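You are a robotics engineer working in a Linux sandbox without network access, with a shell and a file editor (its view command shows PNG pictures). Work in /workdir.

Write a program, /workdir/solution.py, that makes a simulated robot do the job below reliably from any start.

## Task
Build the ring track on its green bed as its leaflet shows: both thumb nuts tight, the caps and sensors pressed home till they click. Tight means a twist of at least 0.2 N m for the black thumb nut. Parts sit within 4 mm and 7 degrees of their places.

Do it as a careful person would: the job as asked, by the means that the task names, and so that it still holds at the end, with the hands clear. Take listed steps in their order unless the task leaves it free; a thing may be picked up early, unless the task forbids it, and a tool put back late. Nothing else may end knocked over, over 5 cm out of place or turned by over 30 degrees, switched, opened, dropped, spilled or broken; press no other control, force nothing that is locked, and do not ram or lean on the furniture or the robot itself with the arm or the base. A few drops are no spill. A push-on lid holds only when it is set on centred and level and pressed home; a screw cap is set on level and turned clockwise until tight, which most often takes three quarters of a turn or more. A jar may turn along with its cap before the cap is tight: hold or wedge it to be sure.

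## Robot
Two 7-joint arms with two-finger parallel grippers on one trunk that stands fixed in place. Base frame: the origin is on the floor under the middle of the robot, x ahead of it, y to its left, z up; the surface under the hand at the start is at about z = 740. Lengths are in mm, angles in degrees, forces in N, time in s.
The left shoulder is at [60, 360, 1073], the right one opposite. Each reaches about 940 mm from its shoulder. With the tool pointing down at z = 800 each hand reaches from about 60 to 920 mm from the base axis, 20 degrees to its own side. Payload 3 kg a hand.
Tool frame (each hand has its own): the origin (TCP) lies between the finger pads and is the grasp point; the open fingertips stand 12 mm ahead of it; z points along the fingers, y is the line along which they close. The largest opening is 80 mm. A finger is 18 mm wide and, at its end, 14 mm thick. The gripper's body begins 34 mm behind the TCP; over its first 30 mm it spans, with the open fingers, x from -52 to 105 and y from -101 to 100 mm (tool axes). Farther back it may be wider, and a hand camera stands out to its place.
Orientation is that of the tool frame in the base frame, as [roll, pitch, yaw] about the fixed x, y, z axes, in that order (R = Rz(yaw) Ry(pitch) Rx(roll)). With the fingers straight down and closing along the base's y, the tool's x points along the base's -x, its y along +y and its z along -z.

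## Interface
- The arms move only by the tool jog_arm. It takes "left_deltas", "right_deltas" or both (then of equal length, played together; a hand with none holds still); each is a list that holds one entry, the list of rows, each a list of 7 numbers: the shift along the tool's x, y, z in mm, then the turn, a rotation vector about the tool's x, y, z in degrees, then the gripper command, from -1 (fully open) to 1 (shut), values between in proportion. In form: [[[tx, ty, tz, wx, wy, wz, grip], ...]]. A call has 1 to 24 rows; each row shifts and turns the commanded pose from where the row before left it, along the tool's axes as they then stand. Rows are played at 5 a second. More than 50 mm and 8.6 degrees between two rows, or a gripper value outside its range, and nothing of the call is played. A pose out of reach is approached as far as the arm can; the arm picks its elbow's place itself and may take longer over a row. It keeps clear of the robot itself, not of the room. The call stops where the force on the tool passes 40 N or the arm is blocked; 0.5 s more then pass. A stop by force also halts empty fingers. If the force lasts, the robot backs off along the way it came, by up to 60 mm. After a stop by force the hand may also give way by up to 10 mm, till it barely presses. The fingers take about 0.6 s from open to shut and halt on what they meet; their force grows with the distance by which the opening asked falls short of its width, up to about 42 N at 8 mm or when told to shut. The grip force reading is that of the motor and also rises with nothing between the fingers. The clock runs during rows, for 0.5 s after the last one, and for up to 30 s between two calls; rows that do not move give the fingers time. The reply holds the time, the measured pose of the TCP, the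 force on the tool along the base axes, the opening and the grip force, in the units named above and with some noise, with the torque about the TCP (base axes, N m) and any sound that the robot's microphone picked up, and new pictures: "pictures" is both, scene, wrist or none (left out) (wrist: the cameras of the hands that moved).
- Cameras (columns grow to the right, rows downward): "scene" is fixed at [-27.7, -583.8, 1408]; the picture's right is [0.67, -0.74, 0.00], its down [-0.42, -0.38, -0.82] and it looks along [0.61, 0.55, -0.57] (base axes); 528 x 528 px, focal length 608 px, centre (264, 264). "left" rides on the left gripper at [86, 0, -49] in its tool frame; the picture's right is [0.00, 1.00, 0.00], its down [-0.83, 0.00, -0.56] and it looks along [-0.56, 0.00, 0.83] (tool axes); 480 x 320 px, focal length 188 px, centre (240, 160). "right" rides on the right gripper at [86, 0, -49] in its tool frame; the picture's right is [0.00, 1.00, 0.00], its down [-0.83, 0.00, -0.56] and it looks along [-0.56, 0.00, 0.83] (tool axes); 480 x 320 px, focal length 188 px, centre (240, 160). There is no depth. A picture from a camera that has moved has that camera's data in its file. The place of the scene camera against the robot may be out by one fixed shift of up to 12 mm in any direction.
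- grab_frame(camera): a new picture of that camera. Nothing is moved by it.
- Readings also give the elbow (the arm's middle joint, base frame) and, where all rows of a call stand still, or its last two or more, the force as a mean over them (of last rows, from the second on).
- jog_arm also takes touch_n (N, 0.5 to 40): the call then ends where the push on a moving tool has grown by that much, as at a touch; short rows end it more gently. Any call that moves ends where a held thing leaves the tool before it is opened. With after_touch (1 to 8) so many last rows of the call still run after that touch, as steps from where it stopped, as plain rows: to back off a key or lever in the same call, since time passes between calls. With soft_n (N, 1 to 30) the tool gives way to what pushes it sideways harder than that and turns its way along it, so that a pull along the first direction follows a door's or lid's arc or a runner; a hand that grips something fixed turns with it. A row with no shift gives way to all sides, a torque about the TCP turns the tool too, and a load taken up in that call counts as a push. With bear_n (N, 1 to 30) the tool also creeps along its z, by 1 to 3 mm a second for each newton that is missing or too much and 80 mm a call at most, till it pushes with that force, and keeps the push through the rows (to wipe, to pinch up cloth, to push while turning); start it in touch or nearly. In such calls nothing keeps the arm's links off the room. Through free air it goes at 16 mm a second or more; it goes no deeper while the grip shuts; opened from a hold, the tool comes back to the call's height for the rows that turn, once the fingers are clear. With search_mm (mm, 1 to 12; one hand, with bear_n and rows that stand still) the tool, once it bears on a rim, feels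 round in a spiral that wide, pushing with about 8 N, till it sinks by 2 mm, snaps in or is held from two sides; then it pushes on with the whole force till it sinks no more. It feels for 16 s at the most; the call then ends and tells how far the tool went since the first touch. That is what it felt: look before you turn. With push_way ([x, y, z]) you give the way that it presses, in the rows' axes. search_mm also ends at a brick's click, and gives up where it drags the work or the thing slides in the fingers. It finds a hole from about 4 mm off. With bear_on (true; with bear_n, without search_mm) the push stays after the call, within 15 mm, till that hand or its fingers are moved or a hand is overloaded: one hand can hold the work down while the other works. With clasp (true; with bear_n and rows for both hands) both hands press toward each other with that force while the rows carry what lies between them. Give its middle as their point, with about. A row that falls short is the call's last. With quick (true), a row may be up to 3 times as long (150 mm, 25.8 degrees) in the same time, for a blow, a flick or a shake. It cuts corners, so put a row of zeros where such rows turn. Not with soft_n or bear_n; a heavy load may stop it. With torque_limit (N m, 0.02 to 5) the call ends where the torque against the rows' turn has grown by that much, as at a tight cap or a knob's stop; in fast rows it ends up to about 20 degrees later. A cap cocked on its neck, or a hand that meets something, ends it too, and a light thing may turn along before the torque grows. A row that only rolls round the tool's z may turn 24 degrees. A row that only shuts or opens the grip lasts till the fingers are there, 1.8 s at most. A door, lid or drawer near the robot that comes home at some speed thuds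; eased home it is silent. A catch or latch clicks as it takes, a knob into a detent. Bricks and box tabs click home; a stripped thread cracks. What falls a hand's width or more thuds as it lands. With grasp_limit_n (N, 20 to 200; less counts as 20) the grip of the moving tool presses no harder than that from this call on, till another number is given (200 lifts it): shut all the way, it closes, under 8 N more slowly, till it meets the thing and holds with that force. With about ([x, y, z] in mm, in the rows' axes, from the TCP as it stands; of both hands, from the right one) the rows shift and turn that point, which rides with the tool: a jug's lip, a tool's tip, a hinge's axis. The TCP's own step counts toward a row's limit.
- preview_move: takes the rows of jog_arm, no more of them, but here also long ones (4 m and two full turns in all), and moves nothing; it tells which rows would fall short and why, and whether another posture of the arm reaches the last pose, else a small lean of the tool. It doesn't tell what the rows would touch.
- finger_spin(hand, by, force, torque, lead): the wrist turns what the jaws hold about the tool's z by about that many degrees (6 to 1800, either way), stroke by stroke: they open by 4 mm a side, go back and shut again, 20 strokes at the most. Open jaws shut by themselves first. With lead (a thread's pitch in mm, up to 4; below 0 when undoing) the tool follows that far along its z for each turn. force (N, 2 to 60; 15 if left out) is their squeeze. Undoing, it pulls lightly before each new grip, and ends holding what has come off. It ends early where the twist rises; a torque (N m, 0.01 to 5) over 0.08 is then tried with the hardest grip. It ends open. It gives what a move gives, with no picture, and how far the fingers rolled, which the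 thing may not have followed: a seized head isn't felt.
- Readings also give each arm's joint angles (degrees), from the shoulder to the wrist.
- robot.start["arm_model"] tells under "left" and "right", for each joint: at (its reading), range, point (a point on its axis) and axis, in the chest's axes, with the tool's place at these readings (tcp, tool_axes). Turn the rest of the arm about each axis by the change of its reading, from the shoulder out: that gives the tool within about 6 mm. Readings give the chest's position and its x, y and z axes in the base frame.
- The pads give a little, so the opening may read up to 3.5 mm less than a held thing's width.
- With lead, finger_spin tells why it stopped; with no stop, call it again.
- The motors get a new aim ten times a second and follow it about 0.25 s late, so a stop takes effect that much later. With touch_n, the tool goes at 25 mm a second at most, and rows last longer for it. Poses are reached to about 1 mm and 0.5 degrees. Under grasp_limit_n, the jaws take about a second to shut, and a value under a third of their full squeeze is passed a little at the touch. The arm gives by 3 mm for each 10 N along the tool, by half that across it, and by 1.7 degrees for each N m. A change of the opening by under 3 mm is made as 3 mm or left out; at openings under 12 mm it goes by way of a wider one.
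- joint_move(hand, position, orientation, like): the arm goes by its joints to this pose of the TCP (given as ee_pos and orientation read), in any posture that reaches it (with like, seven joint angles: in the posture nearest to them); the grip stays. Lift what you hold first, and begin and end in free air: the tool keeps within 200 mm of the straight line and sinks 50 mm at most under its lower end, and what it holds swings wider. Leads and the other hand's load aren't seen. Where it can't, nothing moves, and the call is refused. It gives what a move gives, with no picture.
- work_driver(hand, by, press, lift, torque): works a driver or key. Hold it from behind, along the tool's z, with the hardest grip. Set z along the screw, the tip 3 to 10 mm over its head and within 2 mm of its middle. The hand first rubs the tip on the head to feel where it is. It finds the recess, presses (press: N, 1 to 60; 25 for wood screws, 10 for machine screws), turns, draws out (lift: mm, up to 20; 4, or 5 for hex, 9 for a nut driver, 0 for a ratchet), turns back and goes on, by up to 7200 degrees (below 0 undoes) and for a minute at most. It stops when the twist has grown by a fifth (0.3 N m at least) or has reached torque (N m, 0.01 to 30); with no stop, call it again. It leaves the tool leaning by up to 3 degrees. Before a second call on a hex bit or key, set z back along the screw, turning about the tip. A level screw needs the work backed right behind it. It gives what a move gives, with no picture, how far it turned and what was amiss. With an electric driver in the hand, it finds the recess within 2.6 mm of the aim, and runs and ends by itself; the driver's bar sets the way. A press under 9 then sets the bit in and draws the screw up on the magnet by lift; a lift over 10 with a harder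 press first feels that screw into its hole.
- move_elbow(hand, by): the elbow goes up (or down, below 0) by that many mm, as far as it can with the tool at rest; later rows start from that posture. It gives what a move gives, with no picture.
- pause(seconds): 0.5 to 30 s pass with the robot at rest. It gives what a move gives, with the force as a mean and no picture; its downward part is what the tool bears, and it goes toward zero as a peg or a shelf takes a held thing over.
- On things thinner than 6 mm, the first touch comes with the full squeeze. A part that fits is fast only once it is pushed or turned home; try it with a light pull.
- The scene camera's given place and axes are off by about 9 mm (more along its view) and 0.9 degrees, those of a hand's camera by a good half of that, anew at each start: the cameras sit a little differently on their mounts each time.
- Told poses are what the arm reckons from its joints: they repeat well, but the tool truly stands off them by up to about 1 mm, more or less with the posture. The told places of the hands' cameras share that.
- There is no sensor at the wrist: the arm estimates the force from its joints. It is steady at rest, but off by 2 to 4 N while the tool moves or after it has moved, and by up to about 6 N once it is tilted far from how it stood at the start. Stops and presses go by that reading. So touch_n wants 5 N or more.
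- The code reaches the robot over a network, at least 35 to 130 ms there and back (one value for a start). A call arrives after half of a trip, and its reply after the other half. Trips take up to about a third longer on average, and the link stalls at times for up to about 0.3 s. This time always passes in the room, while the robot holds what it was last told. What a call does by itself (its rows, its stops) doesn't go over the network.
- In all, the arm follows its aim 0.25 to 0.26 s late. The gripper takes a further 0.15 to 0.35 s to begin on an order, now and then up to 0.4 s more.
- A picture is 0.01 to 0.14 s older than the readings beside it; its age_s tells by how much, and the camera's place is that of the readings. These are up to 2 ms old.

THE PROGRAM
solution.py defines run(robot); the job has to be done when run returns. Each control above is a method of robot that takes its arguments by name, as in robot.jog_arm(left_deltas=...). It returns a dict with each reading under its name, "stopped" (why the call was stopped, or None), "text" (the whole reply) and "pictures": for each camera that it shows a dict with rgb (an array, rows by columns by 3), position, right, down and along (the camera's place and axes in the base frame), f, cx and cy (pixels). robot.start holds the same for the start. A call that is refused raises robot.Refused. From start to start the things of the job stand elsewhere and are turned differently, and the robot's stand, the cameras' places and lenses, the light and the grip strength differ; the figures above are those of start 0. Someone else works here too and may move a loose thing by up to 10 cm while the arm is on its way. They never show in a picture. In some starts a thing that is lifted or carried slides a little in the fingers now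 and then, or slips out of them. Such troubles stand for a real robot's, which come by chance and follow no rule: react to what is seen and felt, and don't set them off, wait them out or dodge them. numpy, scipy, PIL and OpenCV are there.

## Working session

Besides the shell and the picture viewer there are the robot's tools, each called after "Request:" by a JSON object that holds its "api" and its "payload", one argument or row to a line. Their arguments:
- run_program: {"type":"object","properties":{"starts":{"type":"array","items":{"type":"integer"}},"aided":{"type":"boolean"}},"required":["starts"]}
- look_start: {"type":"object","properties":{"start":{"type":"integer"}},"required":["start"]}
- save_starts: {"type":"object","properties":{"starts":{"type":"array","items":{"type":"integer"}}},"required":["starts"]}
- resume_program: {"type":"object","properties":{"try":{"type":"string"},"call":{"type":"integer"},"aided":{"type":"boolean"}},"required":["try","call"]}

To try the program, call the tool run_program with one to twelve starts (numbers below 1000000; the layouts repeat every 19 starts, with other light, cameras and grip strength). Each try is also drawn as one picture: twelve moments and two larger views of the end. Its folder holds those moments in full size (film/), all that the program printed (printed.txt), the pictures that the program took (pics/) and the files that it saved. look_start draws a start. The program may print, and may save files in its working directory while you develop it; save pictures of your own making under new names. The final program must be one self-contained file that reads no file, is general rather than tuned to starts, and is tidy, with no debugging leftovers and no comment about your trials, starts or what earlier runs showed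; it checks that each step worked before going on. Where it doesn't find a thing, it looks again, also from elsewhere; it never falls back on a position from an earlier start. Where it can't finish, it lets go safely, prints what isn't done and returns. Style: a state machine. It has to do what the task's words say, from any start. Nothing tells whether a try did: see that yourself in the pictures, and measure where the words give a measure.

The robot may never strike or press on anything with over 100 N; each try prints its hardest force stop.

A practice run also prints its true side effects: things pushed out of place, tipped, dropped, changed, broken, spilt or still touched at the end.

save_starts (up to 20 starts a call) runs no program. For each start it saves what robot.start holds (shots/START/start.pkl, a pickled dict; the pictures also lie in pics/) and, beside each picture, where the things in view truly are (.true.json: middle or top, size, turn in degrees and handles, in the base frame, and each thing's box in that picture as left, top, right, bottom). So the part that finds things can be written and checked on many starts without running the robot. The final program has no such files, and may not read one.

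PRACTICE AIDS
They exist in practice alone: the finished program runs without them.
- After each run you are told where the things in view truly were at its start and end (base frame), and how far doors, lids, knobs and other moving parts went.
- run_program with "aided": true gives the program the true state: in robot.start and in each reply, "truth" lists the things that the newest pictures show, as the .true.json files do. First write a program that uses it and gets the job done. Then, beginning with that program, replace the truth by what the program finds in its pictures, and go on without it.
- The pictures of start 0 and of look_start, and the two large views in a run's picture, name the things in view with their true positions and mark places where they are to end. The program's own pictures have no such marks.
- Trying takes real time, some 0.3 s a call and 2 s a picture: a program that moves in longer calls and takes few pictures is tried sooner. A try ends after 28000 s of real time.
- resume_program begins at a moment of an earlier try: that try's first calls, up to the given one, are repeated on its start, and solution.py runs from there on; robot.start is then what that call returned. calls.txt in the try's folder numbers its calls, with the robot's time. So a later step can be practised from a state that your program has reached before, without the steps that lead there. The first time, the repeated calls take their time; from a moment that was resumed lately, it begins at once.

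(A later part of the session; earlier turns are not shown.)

Request:
{"api": "run_program", "payload": {
  "starts": [157,158,159,160,161,162,163,164,165,166],
  "aided": true
}}

```text
start 157: the program ran to its end; ended at 1051 s after 470 calls; force stops 0; side effects: none; picture: runs/035_start157/film.png
truly, at the start (base frame, mm): leaf spring middle [524.0, -36.0, 780.0], turned -90.0 degrees; leaf spring middle [572.0, -40.0, 780.0], turned -90.0 degrees; magnet coil middle [645.0, -85.0, 760.0], turned -20.0 degrees; balance weight middle [578.0, -188.0, 749.0], turned 89.0 degrees; balance weight middle [714.0, 144.0, 749.0], turned -24.0 degrees; track carrier middle [496.0, 112.0, 768.0], turned -111.0 degrees; ring chute middle [567.0, 329.0, 750.0], turned 23.0 degrees; cover rail middle [579.0, 455.0, 744.0], turned -177.0 degrees; end stop middle [548.0, -103.0, 747.0], turned -150.0 degrees; weight cap middle [459.0, -108.0, 746.0], turned -109.0 degrees; weight cap middle [736.0, -178.0, 746.0], turned 7.0 degrees; black thumb nut middle [682.0, 57.0, 749.0], turned -75.0 degrees; black thumb nut middle [632.0, -187.0, 749.0], turned 138.0 degrees; ring sensor middle [717.0, -9.0, 748.0], turned 135.0 degrees; ring sensor middle [714.0, -61.0, 748.0], turned 17.0 degrees; roller cap middle [529.0, -267.0, 746.0], turned -90.0 degrees
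truly, at the end (base frame, mm): leaf spring middle [594.0, 87.0, 797.0], turned -90.0 degrees; leaf spring middle [594.0, 193.0, 797.0], turned -90.0 degrees; magnet coil middle [594.0, 140.0, 780.0], turned -90.0 degrees; balance weight middle [594.0, 46.0, 769.0], turned -133.0 degrees; balance weight middle [594.0, 234.0, 769.0], turned 36.0 degrees; track carrier middle [595.0, 132.0, 843.0], turned -90.0 degrees; ring chute middle [595.0, 129.0, 854.0], turned -90.0 degrees; cover rail middle [595.0, 139.0, 858.0], turned -90.0 degrees; end stop middle [595.0, 32.0, 860.0], turned -90.0 degrees; weight cap middle [594.0, 234.0, 786.0], turned -27.0 degrees; weight cap middle [594.0, 46.0, 786.0], turned 67.0 degrees; black thumb nut middle [604.0, 168.0, 871.0], turned 104.0 degrees; black thumb nut middle [605.0, 96.0, 871.0], turned 167.0 degrees; ring sensor middle [587.0, 217.0, 871.0], turned 71.0 degrees; ring sensor middle [587.0, 60.0, 871.0], turned -107.0 degrees; thrust washer middle [459.0, -414.0, 744.0], turned -90.0 degrees
The ring track is built.

start 158: the program ran to its end; ended at 1055 s after 471 calls; force stops 0; side effects: none; picture: runs/035_start158/film.png
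truly, at the start (base frame, mm): leaf spring middle [474.0, -136.0, 780.0], turned -90.0 degrees; leaf spring middle [522.0, -140.0, 780.0], turned -90.0 degrees; magnet coil middle [393.0, -149.0, 760.0], turned 26.0 degrees; balance weight middle [384.0, -229.0, 749.0], turned 129.0 degrees; balance weight middle [622.0, -100.0, 749.0], turned 9.0 degrees; track carrier middle [435.0, 214.0, 768.0], turned -13.0 degrees; ring chute middle [545.0, 294.0, 750.0], turned -1.0 degrees; cover rail middle [574.0, 357.0, 744.0], turned 0.0 degrees; end stop middle [655.0, -222.0, 747.0], turned -70.0 degrees; weight cap middle [643.0, -23.0, 746.0], turned 142.0 degrees; weight cap middle [377.0, 104.0, 746.0], turned -108.0 degrees; black thumb nut middle [761.0, -225.0, 749.0], turned -80.0 degrees; black thumb nut middle [401.0, 33.0, 749.0], turned 73.0 degrees; ring sensor middle [459.0, 108.0, 748.0], turned -133.0 degrees; ring sensor middle [424.0, -69.0, 748.0], turned 47.0 degrees; roller cap middle [479.0, -367.0, 746.0], turned -90.0 degrees
truly, at the end (base frame, mm): leaf spring middle [544.0, -13.0, 797.0], turned -90.0 degrees; leaf spring middle [544.0, 93.0, 797.0], turned -90.0 degrees; magnet coil middle [544.0, 40.0, 780.0], turned 90.0 degrees; balance weight middle [544.0, 134.0, 769.0], turned 169.0 degrees; balance weight middle [544.0, -54.0, 769.0], turned -138.0 degrees; track carrier middle [545.0, 32.0, 843.0], turned -90.0 degrees; ring chute middle [544.0, 30.0, 854.0], turned -90.0 degrees; cover rail middle [544.0, 39.0, 858.0], turned -90.0 degrees; end stop middle [544.0, -67.0, 860.0], turned 90.0 degrees; weight cap middle [544.0, -54.0, 786.0], turned -175.0 degrees; weight cap middle [544.0, 134.0, 786.0], turned -86.0 degrees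; black thumb nut middle [555.0, -4.0, 871.0], turned -150.0 degrees; black thumb nut middle [554.0, 68.0, 871.0], turned 86.0 degrees; ring sensor middle [536.0, -39.0, 871.0], turned -63.0 degrees; ring sensor middle [536.0, 118.0, 871.0], turned -134.0 degrees; ring track leaflet middle [790.0, 46.0, 873.0], turned -87.0 degrees
The ring track is built.

start 159: the program ran to its end; ended at 1192 s after 529 calls; force stops 0; side effects: none; picture: runs/035_start159/film.png
truly, at the start (base frame, mm): leaf spring middle [574.0, -186.0, 780.0], turned -90.0 degrees; leaf spring middle [622.0, -190.0, 780.0], turned -90.0 degrees; magnet coil middle [562.0, -6.0, 760.0], turned 61.0 degrees; balance weight middle [722.0, -23.0, 749.0], turned 39.0 degrees; balance weight middle [592.0, -323.0, 749.0], turned -75.0 degrees; track carrier middle [680.0, 159.0, 768.0], turned 166.0 degrees; ring chute middle [725.0, 244.0, 750.0], turned -179.0 degrees; cover rail middle [653.0, 310.0, 744.0], turned -3.0 degrees; end stop middle [504.0, -318.0, 747.0], turned -38.0 degrees; weight cap middle [503.0, -151.0, 746.0], turned -107.0 degrees; weight cap middle [512.0, -100.0, 746.0], turned 57.0 degrees; black thumb nut middle [700.0, -227.0, 749.0], turned 174.0 degrees; black thumb nut middle [479.0, -195.0, 749.0], turned 79.0 degrees; ring sensor middle [611.0, -399.0, 748.0], turned 92.0 degrees; ring sensor middle [695.0, -393.0, 748.0], turned 79.0 degrees; roller cap middle [579.0, -417.0, 746.0], turned -90.0 degrees
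truly, at the end (base frame, mm): leaf spring middle [644.0, -63.0, 797.0], turned -90.0 degrees; leaf spring middle [644.0, 43.0, 797.0], turned -90.0 degrees; magnet coil middle [644.0, -10.0, 780.0], turned 180.0 degrees; balance weight middle [644.0, -104.0, 769.0], turned -31.0 degrees; balance weight middle [644.0, 84.0, 769.0], turned 32.0 degrees; track carrier middle [645.0, -18.0, 843.0], turned -90.0 degrees; ring chute middle [645.0, -21.0, 854.0], turned -90.0 degrees; cover rail middle [645.0, -11.0, 858.0], turned -90.0 degrees; end stop middle [645.0, -118.0, 860.0], turned 89.0 degrees; weight cap middle [644.0, -104.0, 786.0], turned -43.0 degrees; weight cap middle [644.0, 84.0, 786.0], turned 27.0 degrees; black thumb nut middle [655.0, -54.0, 871.0], turned 127.0 degrees; black thumb nut middle [655.0, 18.0, 871.0], turned 128.0 degrees; ring sensor middle [636.0, -90.0, 871.0], turned 115.0 degrees; ring sensor middle [637.0, 67.0, 871.0], turned -126.0 degrees; bending roller middle [509.0, -427.0, 747.0], turned -90.0 degrees
The ring track is built.

start 160: the program ran to its end; ended at 1086 s after 474 calls; force stops 0; side effects: none; picture: runs/035_start160/film.png
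truly, at the start (base frame, mm): leaf spring middle [424.0, -136.0, 780.0], turned -90.0 degrees; leaf spring middle [472.0, -140.0, 780.0], turned -90.0 degrees; magnet coil middle [593.0, -256.0, 760.0], turned 138.0 degrees; balance weight middle [450.0, -190.0, 749.0], turned -92.0 degrees; balance weight middle [322.0, 101.0, 749.0], turned -61.0 degrees; track carrier middle [594.0, 64.0, 768.0], turned -114.0 degrees; ring chute middle [512.0, 244.0, 750.0], turned 32.0 degrees; cover rail middle [490.0, 364.0, 744.0], turned 0.0 degrees; end stop middle [367.0, 31.0, 747.0], turned -20.0 degrees; weight cap middle [307.0, -52.0, 746.0], turned -9.0 degrees; weight cap middle [366.0, -238.0, 746.0], turned 25.0 degrees; black thumb nut middle [568.0, -77.0, 749.0], turned -15.0 degrees; black thumb nut middle [544.0, -183.0, 749.0], turned 24.0 degrees; ring sensor middle [602.0, -330.0, 748.0], turned 83.0 degrees; ring track leaflet middle [756.0, 40.0, 873.0], turned -90.0 degrees; roller cap middle [429.0, -367.0, 746.0], turned -90.0 degrees
truly, at the end (base frame, mm): leaf spring middle [494.0, -13.0, 797.0], turned -90.0 degrees; leaf spring middle [494.0, 93.0, 797.0], turned -90.0 degrees; magnet coil middle [494.0, 40.0, 780.0], turned -180.0 degrees; balance weight middle [494.0, -54.0, 769.0], turned -61.0 degrees; balance weight middle [494.0, 134.0, 769.0], turned 13.0 degrees; track carrier middle [494.0, 32.0, 843.0], turned -90.0 degrees; ring chute middle [494.0, 29.0, 854.0], turned -90.0 degrees; cover rail middle [494.0, 39.0, 858.0], turned -90.0 degrees; end stop middle [494.0, -68.0, 860.0], turned -90.0 degrees; weight cap middle [494.0, -54.0, 786.0], turned 21.0 degrees; weight cap middle [494.0, 134.0, 786.0], turned 14.0 degrees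; black thumb nut middle [504.0, -4.0, 871.0], turned -129.0 degrees; black thumb nut middle [504.0, 68.0, 871.0], turned -26.0 degrees; ring sensor middle [486.0, 117.0, 871.0], turned -134.0 degrees; ring sensor middle [485.0, -40.0, 871.0], turned -32.0 degrees; wire clamp middle [359.0, -437.0, 748.0], turned -90.0 degrees
lift: the right arm was stopped: stopped in row 4 (right hand): the held thing left the tool; the commanded po
The ring track is built.

start 161: the program ran to its end; ended at 1282 s after 593 calls; force stops 1, the hardest at 40 N; side effects: none; picture: runs/035_start161/film.png
truly, at the start (base frame, mm): leaf spring middle [574.0, -86.0, 780.0], turned -90.0 degrees; leaf spring middle [622.0, -90.0, 780.0], turned -90.0 degrees; magnet coil middle [508.0, -77.0, 760.0], turned 49.0 degrees; balance weight middle [756.0, 81.0, 749.0], turned 87.0 degrees; balance weight middle [722.0, 12.0, 749.0], turned -74.0 degrees; track carrier middle [490.0, 111.0, 768.0], turned 103.0 degrees; ring chute middle [591.0, 277.0, 750.0], turned -10.0 degrees; cover rail middle [619.0, 393.0, 744.0], turned -19.0 degrees; end stop middle [584.0, -26.0, 747.0], turned 42.0 degrees; weight cap middle [461.0, -153.0, 746.0], turned 123.0 degrees; weight cap middle [703.0, -129.0, 746.0], turned 81.0 degrees; black thumb nut middle [625.0, -290.0, 749.0], turned 145.0 degrees; black thumb nut middle [759.0, -90.0, 749.0], turned 121.0 degrees; ring sensor middle [707.0, -195.0, 748.0], turned 13.0 degrees; ring sensor middle [760.0, 182.0, 748.0], turned 76.0 degrees; bending roller middle [509.0, -327.0, 747.0], turned -90.0 degrees
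truly, at the end (base frame, mm): leaf spring middle [644.0, 143.0, 797.0], turned -90.0 degrees; leaf spring middle [644.0, 37.0, 797.0], turned 90.0 degrees; magnet coil middle [644.0, 90.0, 780.0], turned 0.0 degrees; balance weight middle [644.0, -4.0, 769.0], turned 133.0 degrees; balance weight middle [644.0, 184.0, 769.0], turned -29.0 degrees; track carrier middle [644.0, 82.0, 843.0], turned -90.0 degrees; ring chute middle [644.0, 79.0, 854.0], turned -89.0 degrees; cover rail middle [644.0, 88.0, 858.0], turned -89.0 degrees; end stop middle [646.0, -18.0, 860.0], turned -89.0 degrees; weight cap middle [644.0, 184.0, 786.0], turned 110.0 degrees; weight cap middle [644.0, -4.0, 786.0], turned 66.0 degrees; black thumb nut middle [654.0, 118.0, 871.0], turned -178.0 degrees; black thumb nut middle [654.0, 46.0, 871.0], turned 170.0 degrees; ring sensor middle [637.0, 10.0, 871.0], turned -130.0 degrees; ring sensor middle [635.0, 167.0, 871.0], turned 30.0 degrees; roller cap middle [631.0, -207.0, 746.0], turned -80.0 degrees
lift: the right arm was stopped: stopped in row 4 (right hand): the held thing left the tool; the commanded po
carry: the left arm was stopped: stopped in row 4 (left hand): the held thing left the tool; the commanded pos
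lift: the left arm was stopped: stopped in row 4 (left hand): the held thing left the tool; the commanded pose
carry: the right arm fell short
carry: the right arm fell short
The ring track is built.

start 162: the program ran to its end; ended at 1028 s after 429 calls; force stops 0; side effects: none; picture: runs/035_start162/film.png
truly, at the start (base frame, mm): leaf spring middle [424.0, -136.0, 780.0], turned -90.0 degrees; leaf spring middle [472.0, -140.0, 780.0], turned -90.0 degrees; magnet coil middle [402.0, 104.0, 760.0], turned 88.0 degrees; balance weight middle [320.0, 98.0, 749.0], turned -59.0 degrees; balance weight middle [586.0, 27.0, 749.0], turned -32.0 degrees; track carrier middle [472.0, 212.0, 768.0], turned 2.0 degrees; ring chute middle [510.0, 292.0, 750.0], turned -3.0 degrees; cover rail middle [482.0, 367.0, 744.0], turned 1.0 degrees; end stop middle [432.0, -89.0, 747.0], turned 77.0 degrees; weight cap middle [616.0, 86.0, 746.0], turned -21.0 degrees; weight cap middle [434.0, -281.0, 746.0], turned 110.0 degrees; black thumb nut middle [588.0, -318.0, 749.0], turned 108.0 degrees; black thumb nut middle [602.0, -210.0, 749.0], turned -92.0 degrees; ring sensor middle [343.0, -101.0, 748.0], turned 28.0 degrees; ring sensor middle [369.0, -280.0, 748.0], turned -79.0 degrees; ring track leaflet middle [757.0, 1.0, 873.0], turned -89.0 degrees
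truly, at the end (base frame, mm): leaf spring middle [494.0, -13.0, 797.0], turned -90.0 degrees; leaf spring middle [494.0, 93.0, 797.0], turned -90.0 degrees; magnet coil middle [494.0, 40.0, 780.0], turned 90.0 degrees; balance weight middle [494.0, 134.0, 769.0], turned 12.0 degrees; balance weight middle [494.0, -54.0, 769.0], turned 85.0 degrees; track carrier middle [494.0, 32.0, 843.0], turned -90.0 degrees; ring chute middle [494.0, 29.0, 854.0], turned -90.0 degrees; cover rail middle [494.0, 39.0, 858.0], turned -89.0 degrees; end stop middle [494.0, -68.0, 860.0], turned 90.0 degrees; weight cap middle [494.0, -54.0, 786.0], turned 64.0 degrees; weight cap middle [494.0, 134.0, 786.0], turned 154.0 degrees; black thumb nut middle [504.0, 68.0, 871.0], turned 151.0 degrees; black thumb nut middle [505.0, -4.0, 871.0], turned -84.0 degrees; ring sensor middle [485.0, 117.0, 871.0], turned -134.0 degrees; ring sensor middle [487.0, -40.0, 871.0], turned -75.0 degrees; ring track leaflet middle [757.0, 1.0, 873.0], turned -89.0 degrees
The ring track is built.

start 163: the program ran to its end; ended at 1060 s after 470 calls; force stops 0; side effects: none; picture: runs/035_start163/film.png
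truly, at the start (base frame, mm): leaf spring middle [474.0, -36.0, 780.0], turned -90.0 degrees; leaf spring middle [522.0, -40.0, 780.0], turned -90.0 degrees; magnet coil middle [678.0, -108.0, 760.0], turned 174.0 degrees; balance weight middle [407.0, 95.0, 749.0], turned -143.0 degrees; balance weight middle [658.0, 79.0, 749.0], turned 180.0 degrees; track carrier middle [429.0, 275.0, 768.0], turned 178.0 degrees; ring chute middle [544.0, 383.0, 750.0], turned 0.0 degrees; cover rail middle [569.0, 446.0, 744.0], turned -1.0 degrees; end stop middle [376.0, 7.0, 747.0], turned -126.0 degrees; weight cap middle [611.0, -106.0, 746.0], turned -27.0 degrees; weight cap middle [431.0, -141.0, 746.0], turned -37.0 degrees; black thumb nut middle [494.0, 8.0, 749.0], turned 85.0 degrees; black thumb nut middle [356.0, -154.0, 749.0], turned -80.0 degrees; ring sensor middle [549.0, -239.0, 748.0], turned -127.0 degrees; ring sensor middle [683.0, -13.0, 748.0], turned 102.0 degrees; wire former middle [584.0, -326.0, 751.0], turned -90.0 degrees
truly, at the end (base frame, mm): leaf spring middle [544.0, 87.0, 797.0], turned -90.0 degrees; leaf spring middle [544.0, 193.0, 797.0], turned -90.0 degrees; magnet coil middle [544.0, 140.0, 780.0], turned -90.0 degrees; balance weight middle [544.0, 234.0, 769.0], turned -57.0 degrees; balance weight middle [544.0, 46.0, 769.0], turned 122.0 degrees; track carrier middle [544.0, 132.0, 843.0], turned -90.0 degrees; ring chute middle [544.0, 129.0, 854.0], turned -90.0 degrees; cover rail middle [544.0, 139.0, 858.0], turned -90.0 degrees; end stop middle [545.0, 32.0, 860.0], turned -90.0 degrees; weight cap middle [544.0, 46.0, 786.0], turned 18.0 degrees; weight cap middle [544.0, 234.0, 786.0], turned -54.0 degrees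; black thumb nut middle [555.0, 96.0, 871.0], turned 155.0 degrees; black thumb nut middle [554.0, 168.0, 871.0], turned -38.0 degrees; ring sensor middle [536.0, 217.0, 871.0], turned 166.0 degrees; ring sensor middle [536.0, 60.0, 871.0], turned -106.0 degrees; ring track leaflet middle [806.0, 140.0, 873.0], turned -90.0 degrees
carry: the left arm was stopped: stopped in row 3 (left hand): the held thing left the tool; the commanded pos
The ring track is built.

start 164: the program ran to its end; ended at 1007 s after 435 calls; force stops 0; side effects: none; picture: runs/035_start164/film.png
truly, at the start (base frame, mm): leaf spring middle [524.0, -136.0, 780.0], turned -90.0 degrees; leaf spring middle [572.0, -140.0, 780.0], turned -90.0 degrees; magnet coil middle [429.0, -130.0, 760.0], turned -126.0 degrees; balance weight middle [447.0, -200.0, 749.0], turned 101.0 degrees; balance weight middle [691.0, 45.0, 749.0], turned 176.0 degrees; track carrier middle [482.0, 14.0, 768.0], turned -76.0 degrees; ring chute middle [495.0, 251.0, 750.0], turned -148.0 degrees; cover rail middle [648.0, 291.0, 744.0], turned -84.0 degrees; end stop middle [544.0, -312.0, 747.0], turned 52.0 degrees; weight cap middle [737.0, -199.0, 746.0], turned -25.0 degrees; weight cap middle [720.0, -260.0, 746.0], turned -144.0 degrees; black thumb nut middle [724.0, -103.0, 749.0], turned 161.0 degrees; black thumb nut middle [670.0, -97.0, 749.0], turned 37.0 degrees; ring sensor middle [503.0, -238.0, 748.0], turned -170.0 degrees; ring sensor middle [455.0, -280.0, 748.0], turned -178.0 degrees; roller cap middle [529.0, -367.0, 746.0], turned -90.0 degrees
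truly, at the end (base frame, mm): leaf spring middle [594.0, -13.0, 797.0], turned -90.0 degrees; leaf spring middle [594.0, 93.0, 797.0], turned -90.0 degrees; magnet coil middle [594.0, 40.0, 780.0], turned -90.0 degrees; balance weight middle [594.0, 134.0, 769.0], turned -155.0 degrees; balance weight middle [594.0, -54.0, 769.0], turned -78.0 degrees; track carrier middle [594.0, 32.0, 843.0], turned -90.0 degrees; ring chute middle [594.0, 30.0, 854.0], turned -90.0 degrees; cover rail middle [594.0, 39.0, 858.0], turned -90.0 degrees; end stop middle [594.0, -67.0, 860.0], turned 90.0 degrees; weight cap middle [594.0, -54.0, 786.0], turned 46.0 degrees; weight cap middle [594.0, 134.0, 786.0], turned -101.0 degrees; black thumb nut middle [604.0, 68.0, 871.0], turned 170.0 degrees; black thumb nut middle [605.0, -4.0, 871.0], turned 20.0 degrees; ring sensor middle [587.0, -40.0, 871.0], turned -76.0 degrees; ring sensor middle [586.0, 117.0, 871.0], turned 149.0 degrees; ring track leaflet middle [856.0, 40.0, 873.0], turned -90.0 degrees
The ring track is built.

start 165: the program ran to its end; ended at 1028 s after 456 calls; force stops 0; side effects: none; picture: runs/035_start165/film.png
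truly, at the start (base frame, mm): leaf spring middle [574.0, -86.0, 780.0], turned -90.0 degrees; leaf spring middle [622.0, -90.0, 780.0], turned -90.0 degrees; magnet coil middle [480.0, -122.0, 760.0], turned -123.0 degrees; balance weight middle [528.0, 99.0, 749.0], turned -98.0 degrees; balance weight middle [534.0, 25.0, 749.0], turned 128.0 degrees; track carrier middle [545.0, 212.0, 768.0], turned 151.0 degrees; ring chute middle [616.0, 333.0, 750.0], turned -12.0 degrees; cover rail middle [610.0, 415.0, 744.0], turned 1.0 degrees; end stop middle [714.0, 0.0, 747.0], turned 7.0 degrees; weight cap middle [638.0, -262.0, 746.0], turned 126.0 degrees; weight cap middle [760.0, -49.0, 746.0], turned 79.0 degrees; black thumb nut middle [591.0, -162.0, 749.0], turned 164.0 degrees; black thumb nut middle [645.0, -144.0, 749.0], turned -137.0 degrees; ring sensor middle [736.0, 238.0, 748.0], turned 116.0 degrees; ring sensor middle [776.0, -138.0, 748.0], turned 40.0 degrees; roller cap middle [579.0, -317.0, 746.0], turned -90.0 degrees
truly, at the end (base frame, mm): leaf spring middle [644.0, 143.0, 797.0], turned -90.0 degrees; leaf spring middle [644.0, 37.0, 797.0], turned -90.0 degrees; magnet coil middle [644.0, 90.0, 780.0], turned 180.0 degrees; balance weight middle [644.0, -4.0, 769.0], turned -158.0 degrees; balance weight middle [644.0, 184.0, 769.0], turned 23.0 degrees; track carrier middle [644.0, 82.0, 843.0], turned -90.0 degrees; ring chute middle [644.0, 79.0, 854.0], turned -90.0 degrees; cover rail middle [644.0, 88.0, 858.0], turned -90.0 degrees; end stop middle [645.0, -18.0, 860.0], turned 90.0 degrees; weight cap middle [644.0, 184.0, 786.0], turned 128.0 degrees; weight cap middle [644.0, -4.0, 786.0], turned 108.0 degrees; black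 thumb nut middle [654.0, 118.0, 871.0], turned -173.0 degrees; black thumb nut middle [654.0, 46.0, 871.0], turned -40.0 degrees; ring sensor middle [637.0, 10.0, 871.0], turned -69.0 degrees; ring sensor middle [636.0, 167.0, 871.0], turned 165.0 degrees; wire clamp middle [509.0, -387.0, 748.0], turned -90.0 degrees
The ring track is built.

start 166: the program ran to its end; ended at 1939 s after 1095 calls; force stops 0; side effects: none; picture: runs/035_start166/film.png
truly, at the start (base frame, mm): leaf spring middle [674.0, -186.0, 780.0], turned -90.0 degrees; leaf spring middle [722.0, -190.0, 780.0], turned -90.0 degrees; magnet coil middle [601.0, -317.0, 760.0], turned 91.0 degrees; balance weight middle [617.0, -11.0, 749.0], turned 140.0 degrees; balance weight middle [633.0, -131.0, 749.0], turned -119.0 degrees; track carrier middle [617.0, 88.0, 768.0], turned 38.0 degrees; ring chute middle [658.0, 241.0, 750.0], turned 2.0 degrees; cover rail middle [727.0, 307.0, 744.0], turned -1.0 degrees; end stop middle [806.0, -233.0, 747.0], turned 9.0 degrees; weight cap middle [819.0, 9.0, 746.0], turned -41.0 degrees; weight cap middle [704.0, -352.0, 746.0], turned 96.0 degrees; black thumb nut middle [775.0, -353.0, 749.0], turned 100.0 degrees; black thumb nut middle [794.0, -298.0, 749.0], turned 35.0 degrees; ring sensor middle [885.0, -98.0, 748.0], turned 40.0 degrees; ring sensor middle [840.0, 126.0, 748.0], turned -89.0 degrees; bending roller middle [609.0, -427.0, 747.0], turned -90.0 degrees
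truly, at the end (base frame, mm): leaf spring middle [744.0, -63.0, 797.0], turned -90.0 degrees; leaf spring middle [744.0, 43.0, 797.0], turned -90.0 degrees; magnet coil middle [744.0, -10.0, 780.0], turned 180.0 degrees; balance weight middle [744.0, 84.0, 769.0], turned -130.0 degrees; balance weight middle [744.0, -104.0, 769.0], turned -169.0 degrees; track carrier middle [744.0, -18.0, 843.0], turned -89.0 degrees; ring chute middle [744.0, -21.0, 854.0], turned -90.0 degrees; cover rail middle [744.0, -11.0, 858.0], turned -89.0 degrees; end stop middle [806.0, -233.0, 747.0], turned 9.0 degrees; weight cap middle [744.0, 84.0, 786.0], turned 149.0 degrees; weight cap middle [744.0, -104.0, 786.0], turned 156.0 degrees; black thumb nut middle [754.0, 18.0, 872.0], turned 132.0 degrees; black thumb nut middle [736.0, -322.0, 751.0], turned 2.0 degrees; ring sensor middle [585.0, -229.0, 748.0], turned 31.0 degrees; ring sensor middle [796.0, 175.0, 748.0], turned -91.0 degrees; ring track leaflet middle [1006.0, -10.0, 873.0], turned -90.0 degrees
insert: the right arm fell short
Giving up: too many tries to take a part
Not done: right nut, stop, left sensor, right sensor
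```

```bash
cd /workdir && python dev/brief.py 035 | cut -c1-2500
```

```text
035_start157 sensor [149 123 8] ASIDE to [-35.7 -188.2] left cost 17.2 | found sensor[-50 -178 8] tilt90 | approach->search left cap call 202 | found cap[262 -71 6] tilt0 | sensor [201 119 8] ASIDE to [290 26.5] right cost 8.7 | found sensor[291 13 8] tilt90 | spins 1130 900 111! 1010 900 216! 

035_start158 rail [-317 31 4] ASIDE to [-250 10] left cost 11.4 | found rail[-249 11 4] tilt0 | sensor [-69 -85 8] ASIDE to [-100 -123.5] right cost 15.6 | found sensor[-98 -140 8] tilt90 | found sensor[-100 -138 8] tilt90 | spins 1020 900 230! 1010 900 209! 

035_start159 insert chute call 270 | nut [217 56 9] ASIDE to [70 -160] right cost 4.6 | found nut[71 -158 9] tilt0 | sensor [384 51 8] ASIDE to [298.2 -115.7] right cost 8.4 | found sensor[292 -126 8] tilt90 | sensor [389 -34 8] ASIDE to [314.3 -21.8] right cost 19.2 | sensor [392 -32 8] ASIDE to [314.3 -21.8] right cost 20.4 | found sensor[299 -27 8] tilt90 | sensor [299 -27 8] final left cost 30.5 UNREACH | sensor [299 -27 8] ASIDE to [298.2 -15.7] right cost 16.1 | found sensor[290 -31 8] tilt90 | spins 1130 900 94! 1130 900 117! 

035_start160 carrier [-25 100 27] ASIDE to [320 0] right cost 6.1 | found carrier[320 0 27] tilt0 | SLIP @lift carrier call 251 | found carrier[321 0 27] tilt0 | sensor [369 108 8] ASIDE to [300 26.5] right cost 9.0 | found sensor[293 10 8] tilt90 | spins 1020 900 210! 1010 900 235! 

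035_start161 stop [117 -61 7] ASIDE to [310 -110] right cost 6.1 | SLIP @lift coil call 58 | found stop[120 -48 7] tilt0 | sensor [-91 116 8] ASIDE to [310 -93.5] left cost 13.7 | found sensor[315 -110 8] tilt90 | stop [120 -48 7] ASIDE to [100 -100] right cost 8.8 | found stop[101 -101 7] tilt0 | SLIP @carry right spring call 174 | found spring[123 -20 16] tilt113 | spring [123 -20 16] ASIDE to [120.6 -163 ] right cost 23.9 | found spring[152 -181 1] tilt90 | SLIP @lift rail call 378 | found rail[-304 -28 4] tilt0 | carry: the right arm fell short @carry left nut call 421 | found nut[220 -181 9] tilt0 | carry: the right arm fell short @carry right nut call 474 | found nut[2 -161 9] tilt0 | nut [2 -161 9] final right cost 5.4 UNREACH | spins 1130 900 115! 1130 900 139! 

035_start162 approach->search right cap call 205 | found cap[-113 101 6] tilt0 | sensor [319 -125 8] final left cost 17.2 UNREACH | spins 980 940 209! 1010 900 234! 

035_start163 SLIP @carry chute call 249 | found chute[-201 1 10] tilt0 | nut [132 -51 9] ASIDE to [20 -150] left cost 8.5 | found nut[20 -150 9] tilt0 | sensor [152 137 8] ASIDE to [275.7 1.8] right cost 12.3 | found sensor[287 12 8] tilt90 | spins 1130 900 87! 1010 900 208! 

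035_start164 nut [138 76 9] ASIDE to [0 -160] right cost 6.7 | found nut[-3 -159 9] tilt0 | spins 1000 900 235! 1140 900 87! 

035_start165 stop [89 71 7] ASIDE to [320 -130] right cost 3.9 | found stop[318 -130 7] tilt0 | sensor [-147 92 8] ASIDE to [-211.8 -4.3] left cost 14.8 | found sensor[-216 12 8] tilt90 | spins 1130 900 88! 1130 900 111! 

035_start166 sensor [-135 96 8] ASIDE to [84.3 -188.2] left cost 16.9 | approach->search coil call 57 | found sensor[-184 51 8] tilt90 | cap [-19 75 6] ASIDE to [70 -180] left cost 23.6 | found cap[70 -180 6] tilt0 | sensor [88 140 8] ASIDE to [234.3 -151.8] right cost 23.5 | found sensor[219 -159 8] tilt90 | carrier [-98 -127 27] final right cost 4.3 UNREACH | nut [343 31 9] ASIDE to [100 -160] right cost 4.6 | found nut[99 -158 9] tilt0 | insert: the right arm fell short @insert right nut call 413 | found nut[320 12 9] tilt0 | nut [320 12 9] final right cost 6.4 UNREACH | nut [320 12 9] final right cost 6.5 UNREACH | nut [320 12 9] final right cost 6.6 UNREACH | nut [320 12 9] final right cost 6.9 UNREACH | nut [320 12 9] final right cost 7.0 UNREACH | nut [320 12 9] final right cost 7.2 UNREACH | nut [320 12 9] final right cost 7.5 UNREACH | nut [320 12 9] final right cost 8.1 UNREACH | nut [320 12 9] final right cost 8.1 UNREACH | nut [320 12 9] ASIDE to [317.3 -10 ] right cost 7.3 | found nut[308 -8 11] tilt57 | nut [308 -8 11] ASIDE to [306.3 -16.4] right cost 3.2 | found nut[311 -8 11] tilt57 | nut [311 -8 11] ASIDE to [306.3 -16.4] right cost 3.2 | found nut[310 -9 11] tilt57 | nut [310 -9 11] ASIDE to [306.3 -16.4] right cost 3.2 | found nut[311 -8 11] tilt57 | nut [311 -8 11] ASIDE to [306.3 -16.4] right cost 3.2 | found nut[310 -9 11] tilt57 | nut [310 -9 11] ASIDE to [306.3 -16.4] right cost 3.1 | found nut[310 -8 11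] tilt57 | nut [310 -8 11] ASIDE to [306.3 -16.4] right cost 3.2 | found nut[311 -9 11] tilt57 | nut [311 -9 11] ASIDE to [306.3 -16.4] right cost 3.2 | found nut[310 -9 11] tilt57 | nut [310 -9 11] ASIDE to [306.3 -16.4] right cost 3.2 | found nut[311 -8 11] tilt57 | nut [311 -8 11] ASIDE to [306.3 -16.4] right cost 3.2 | found nut[310 -9 11] tilt57 | nut [310 -9 11] ASIDE to [306.3 -16.4] right cost 3.2 | found nut[310 -9 11] tilt57 | nut [310 -9 11] ASIDE to [306.3 -16.4] right cost 3.2 | found nut[310 -9 11] tilt57 | nut [310 -9 11] ASIDE to [306.3 -16.4] right cost 3.2 | found nut[310 -9 11] tilt57 | nut [310 -9 11] ASIDE to [306.3 -16.4] right cost 3.1 | found nut[310 -8 11] tilt57 | nut [310 -8 11] ASIDE to [306.3 -16.4] right cost 3.2 | found nut[310 -9 11] tilt57 | nut [310 -9 11] ASIDE to [306.3 -16.4] right cost 3.2 | found nut[311 -9 11] tilt57 | nut [311 -9 11] ASIDE to [306.3 -16.4] right cost 3.2 | found nut[312 -8 11] tilt57 | nut [312 -8 11] ASIDE to [306.3 -16.4] right cost 3.2 | found nut[311 -8 11] tilt57 | nut [
```

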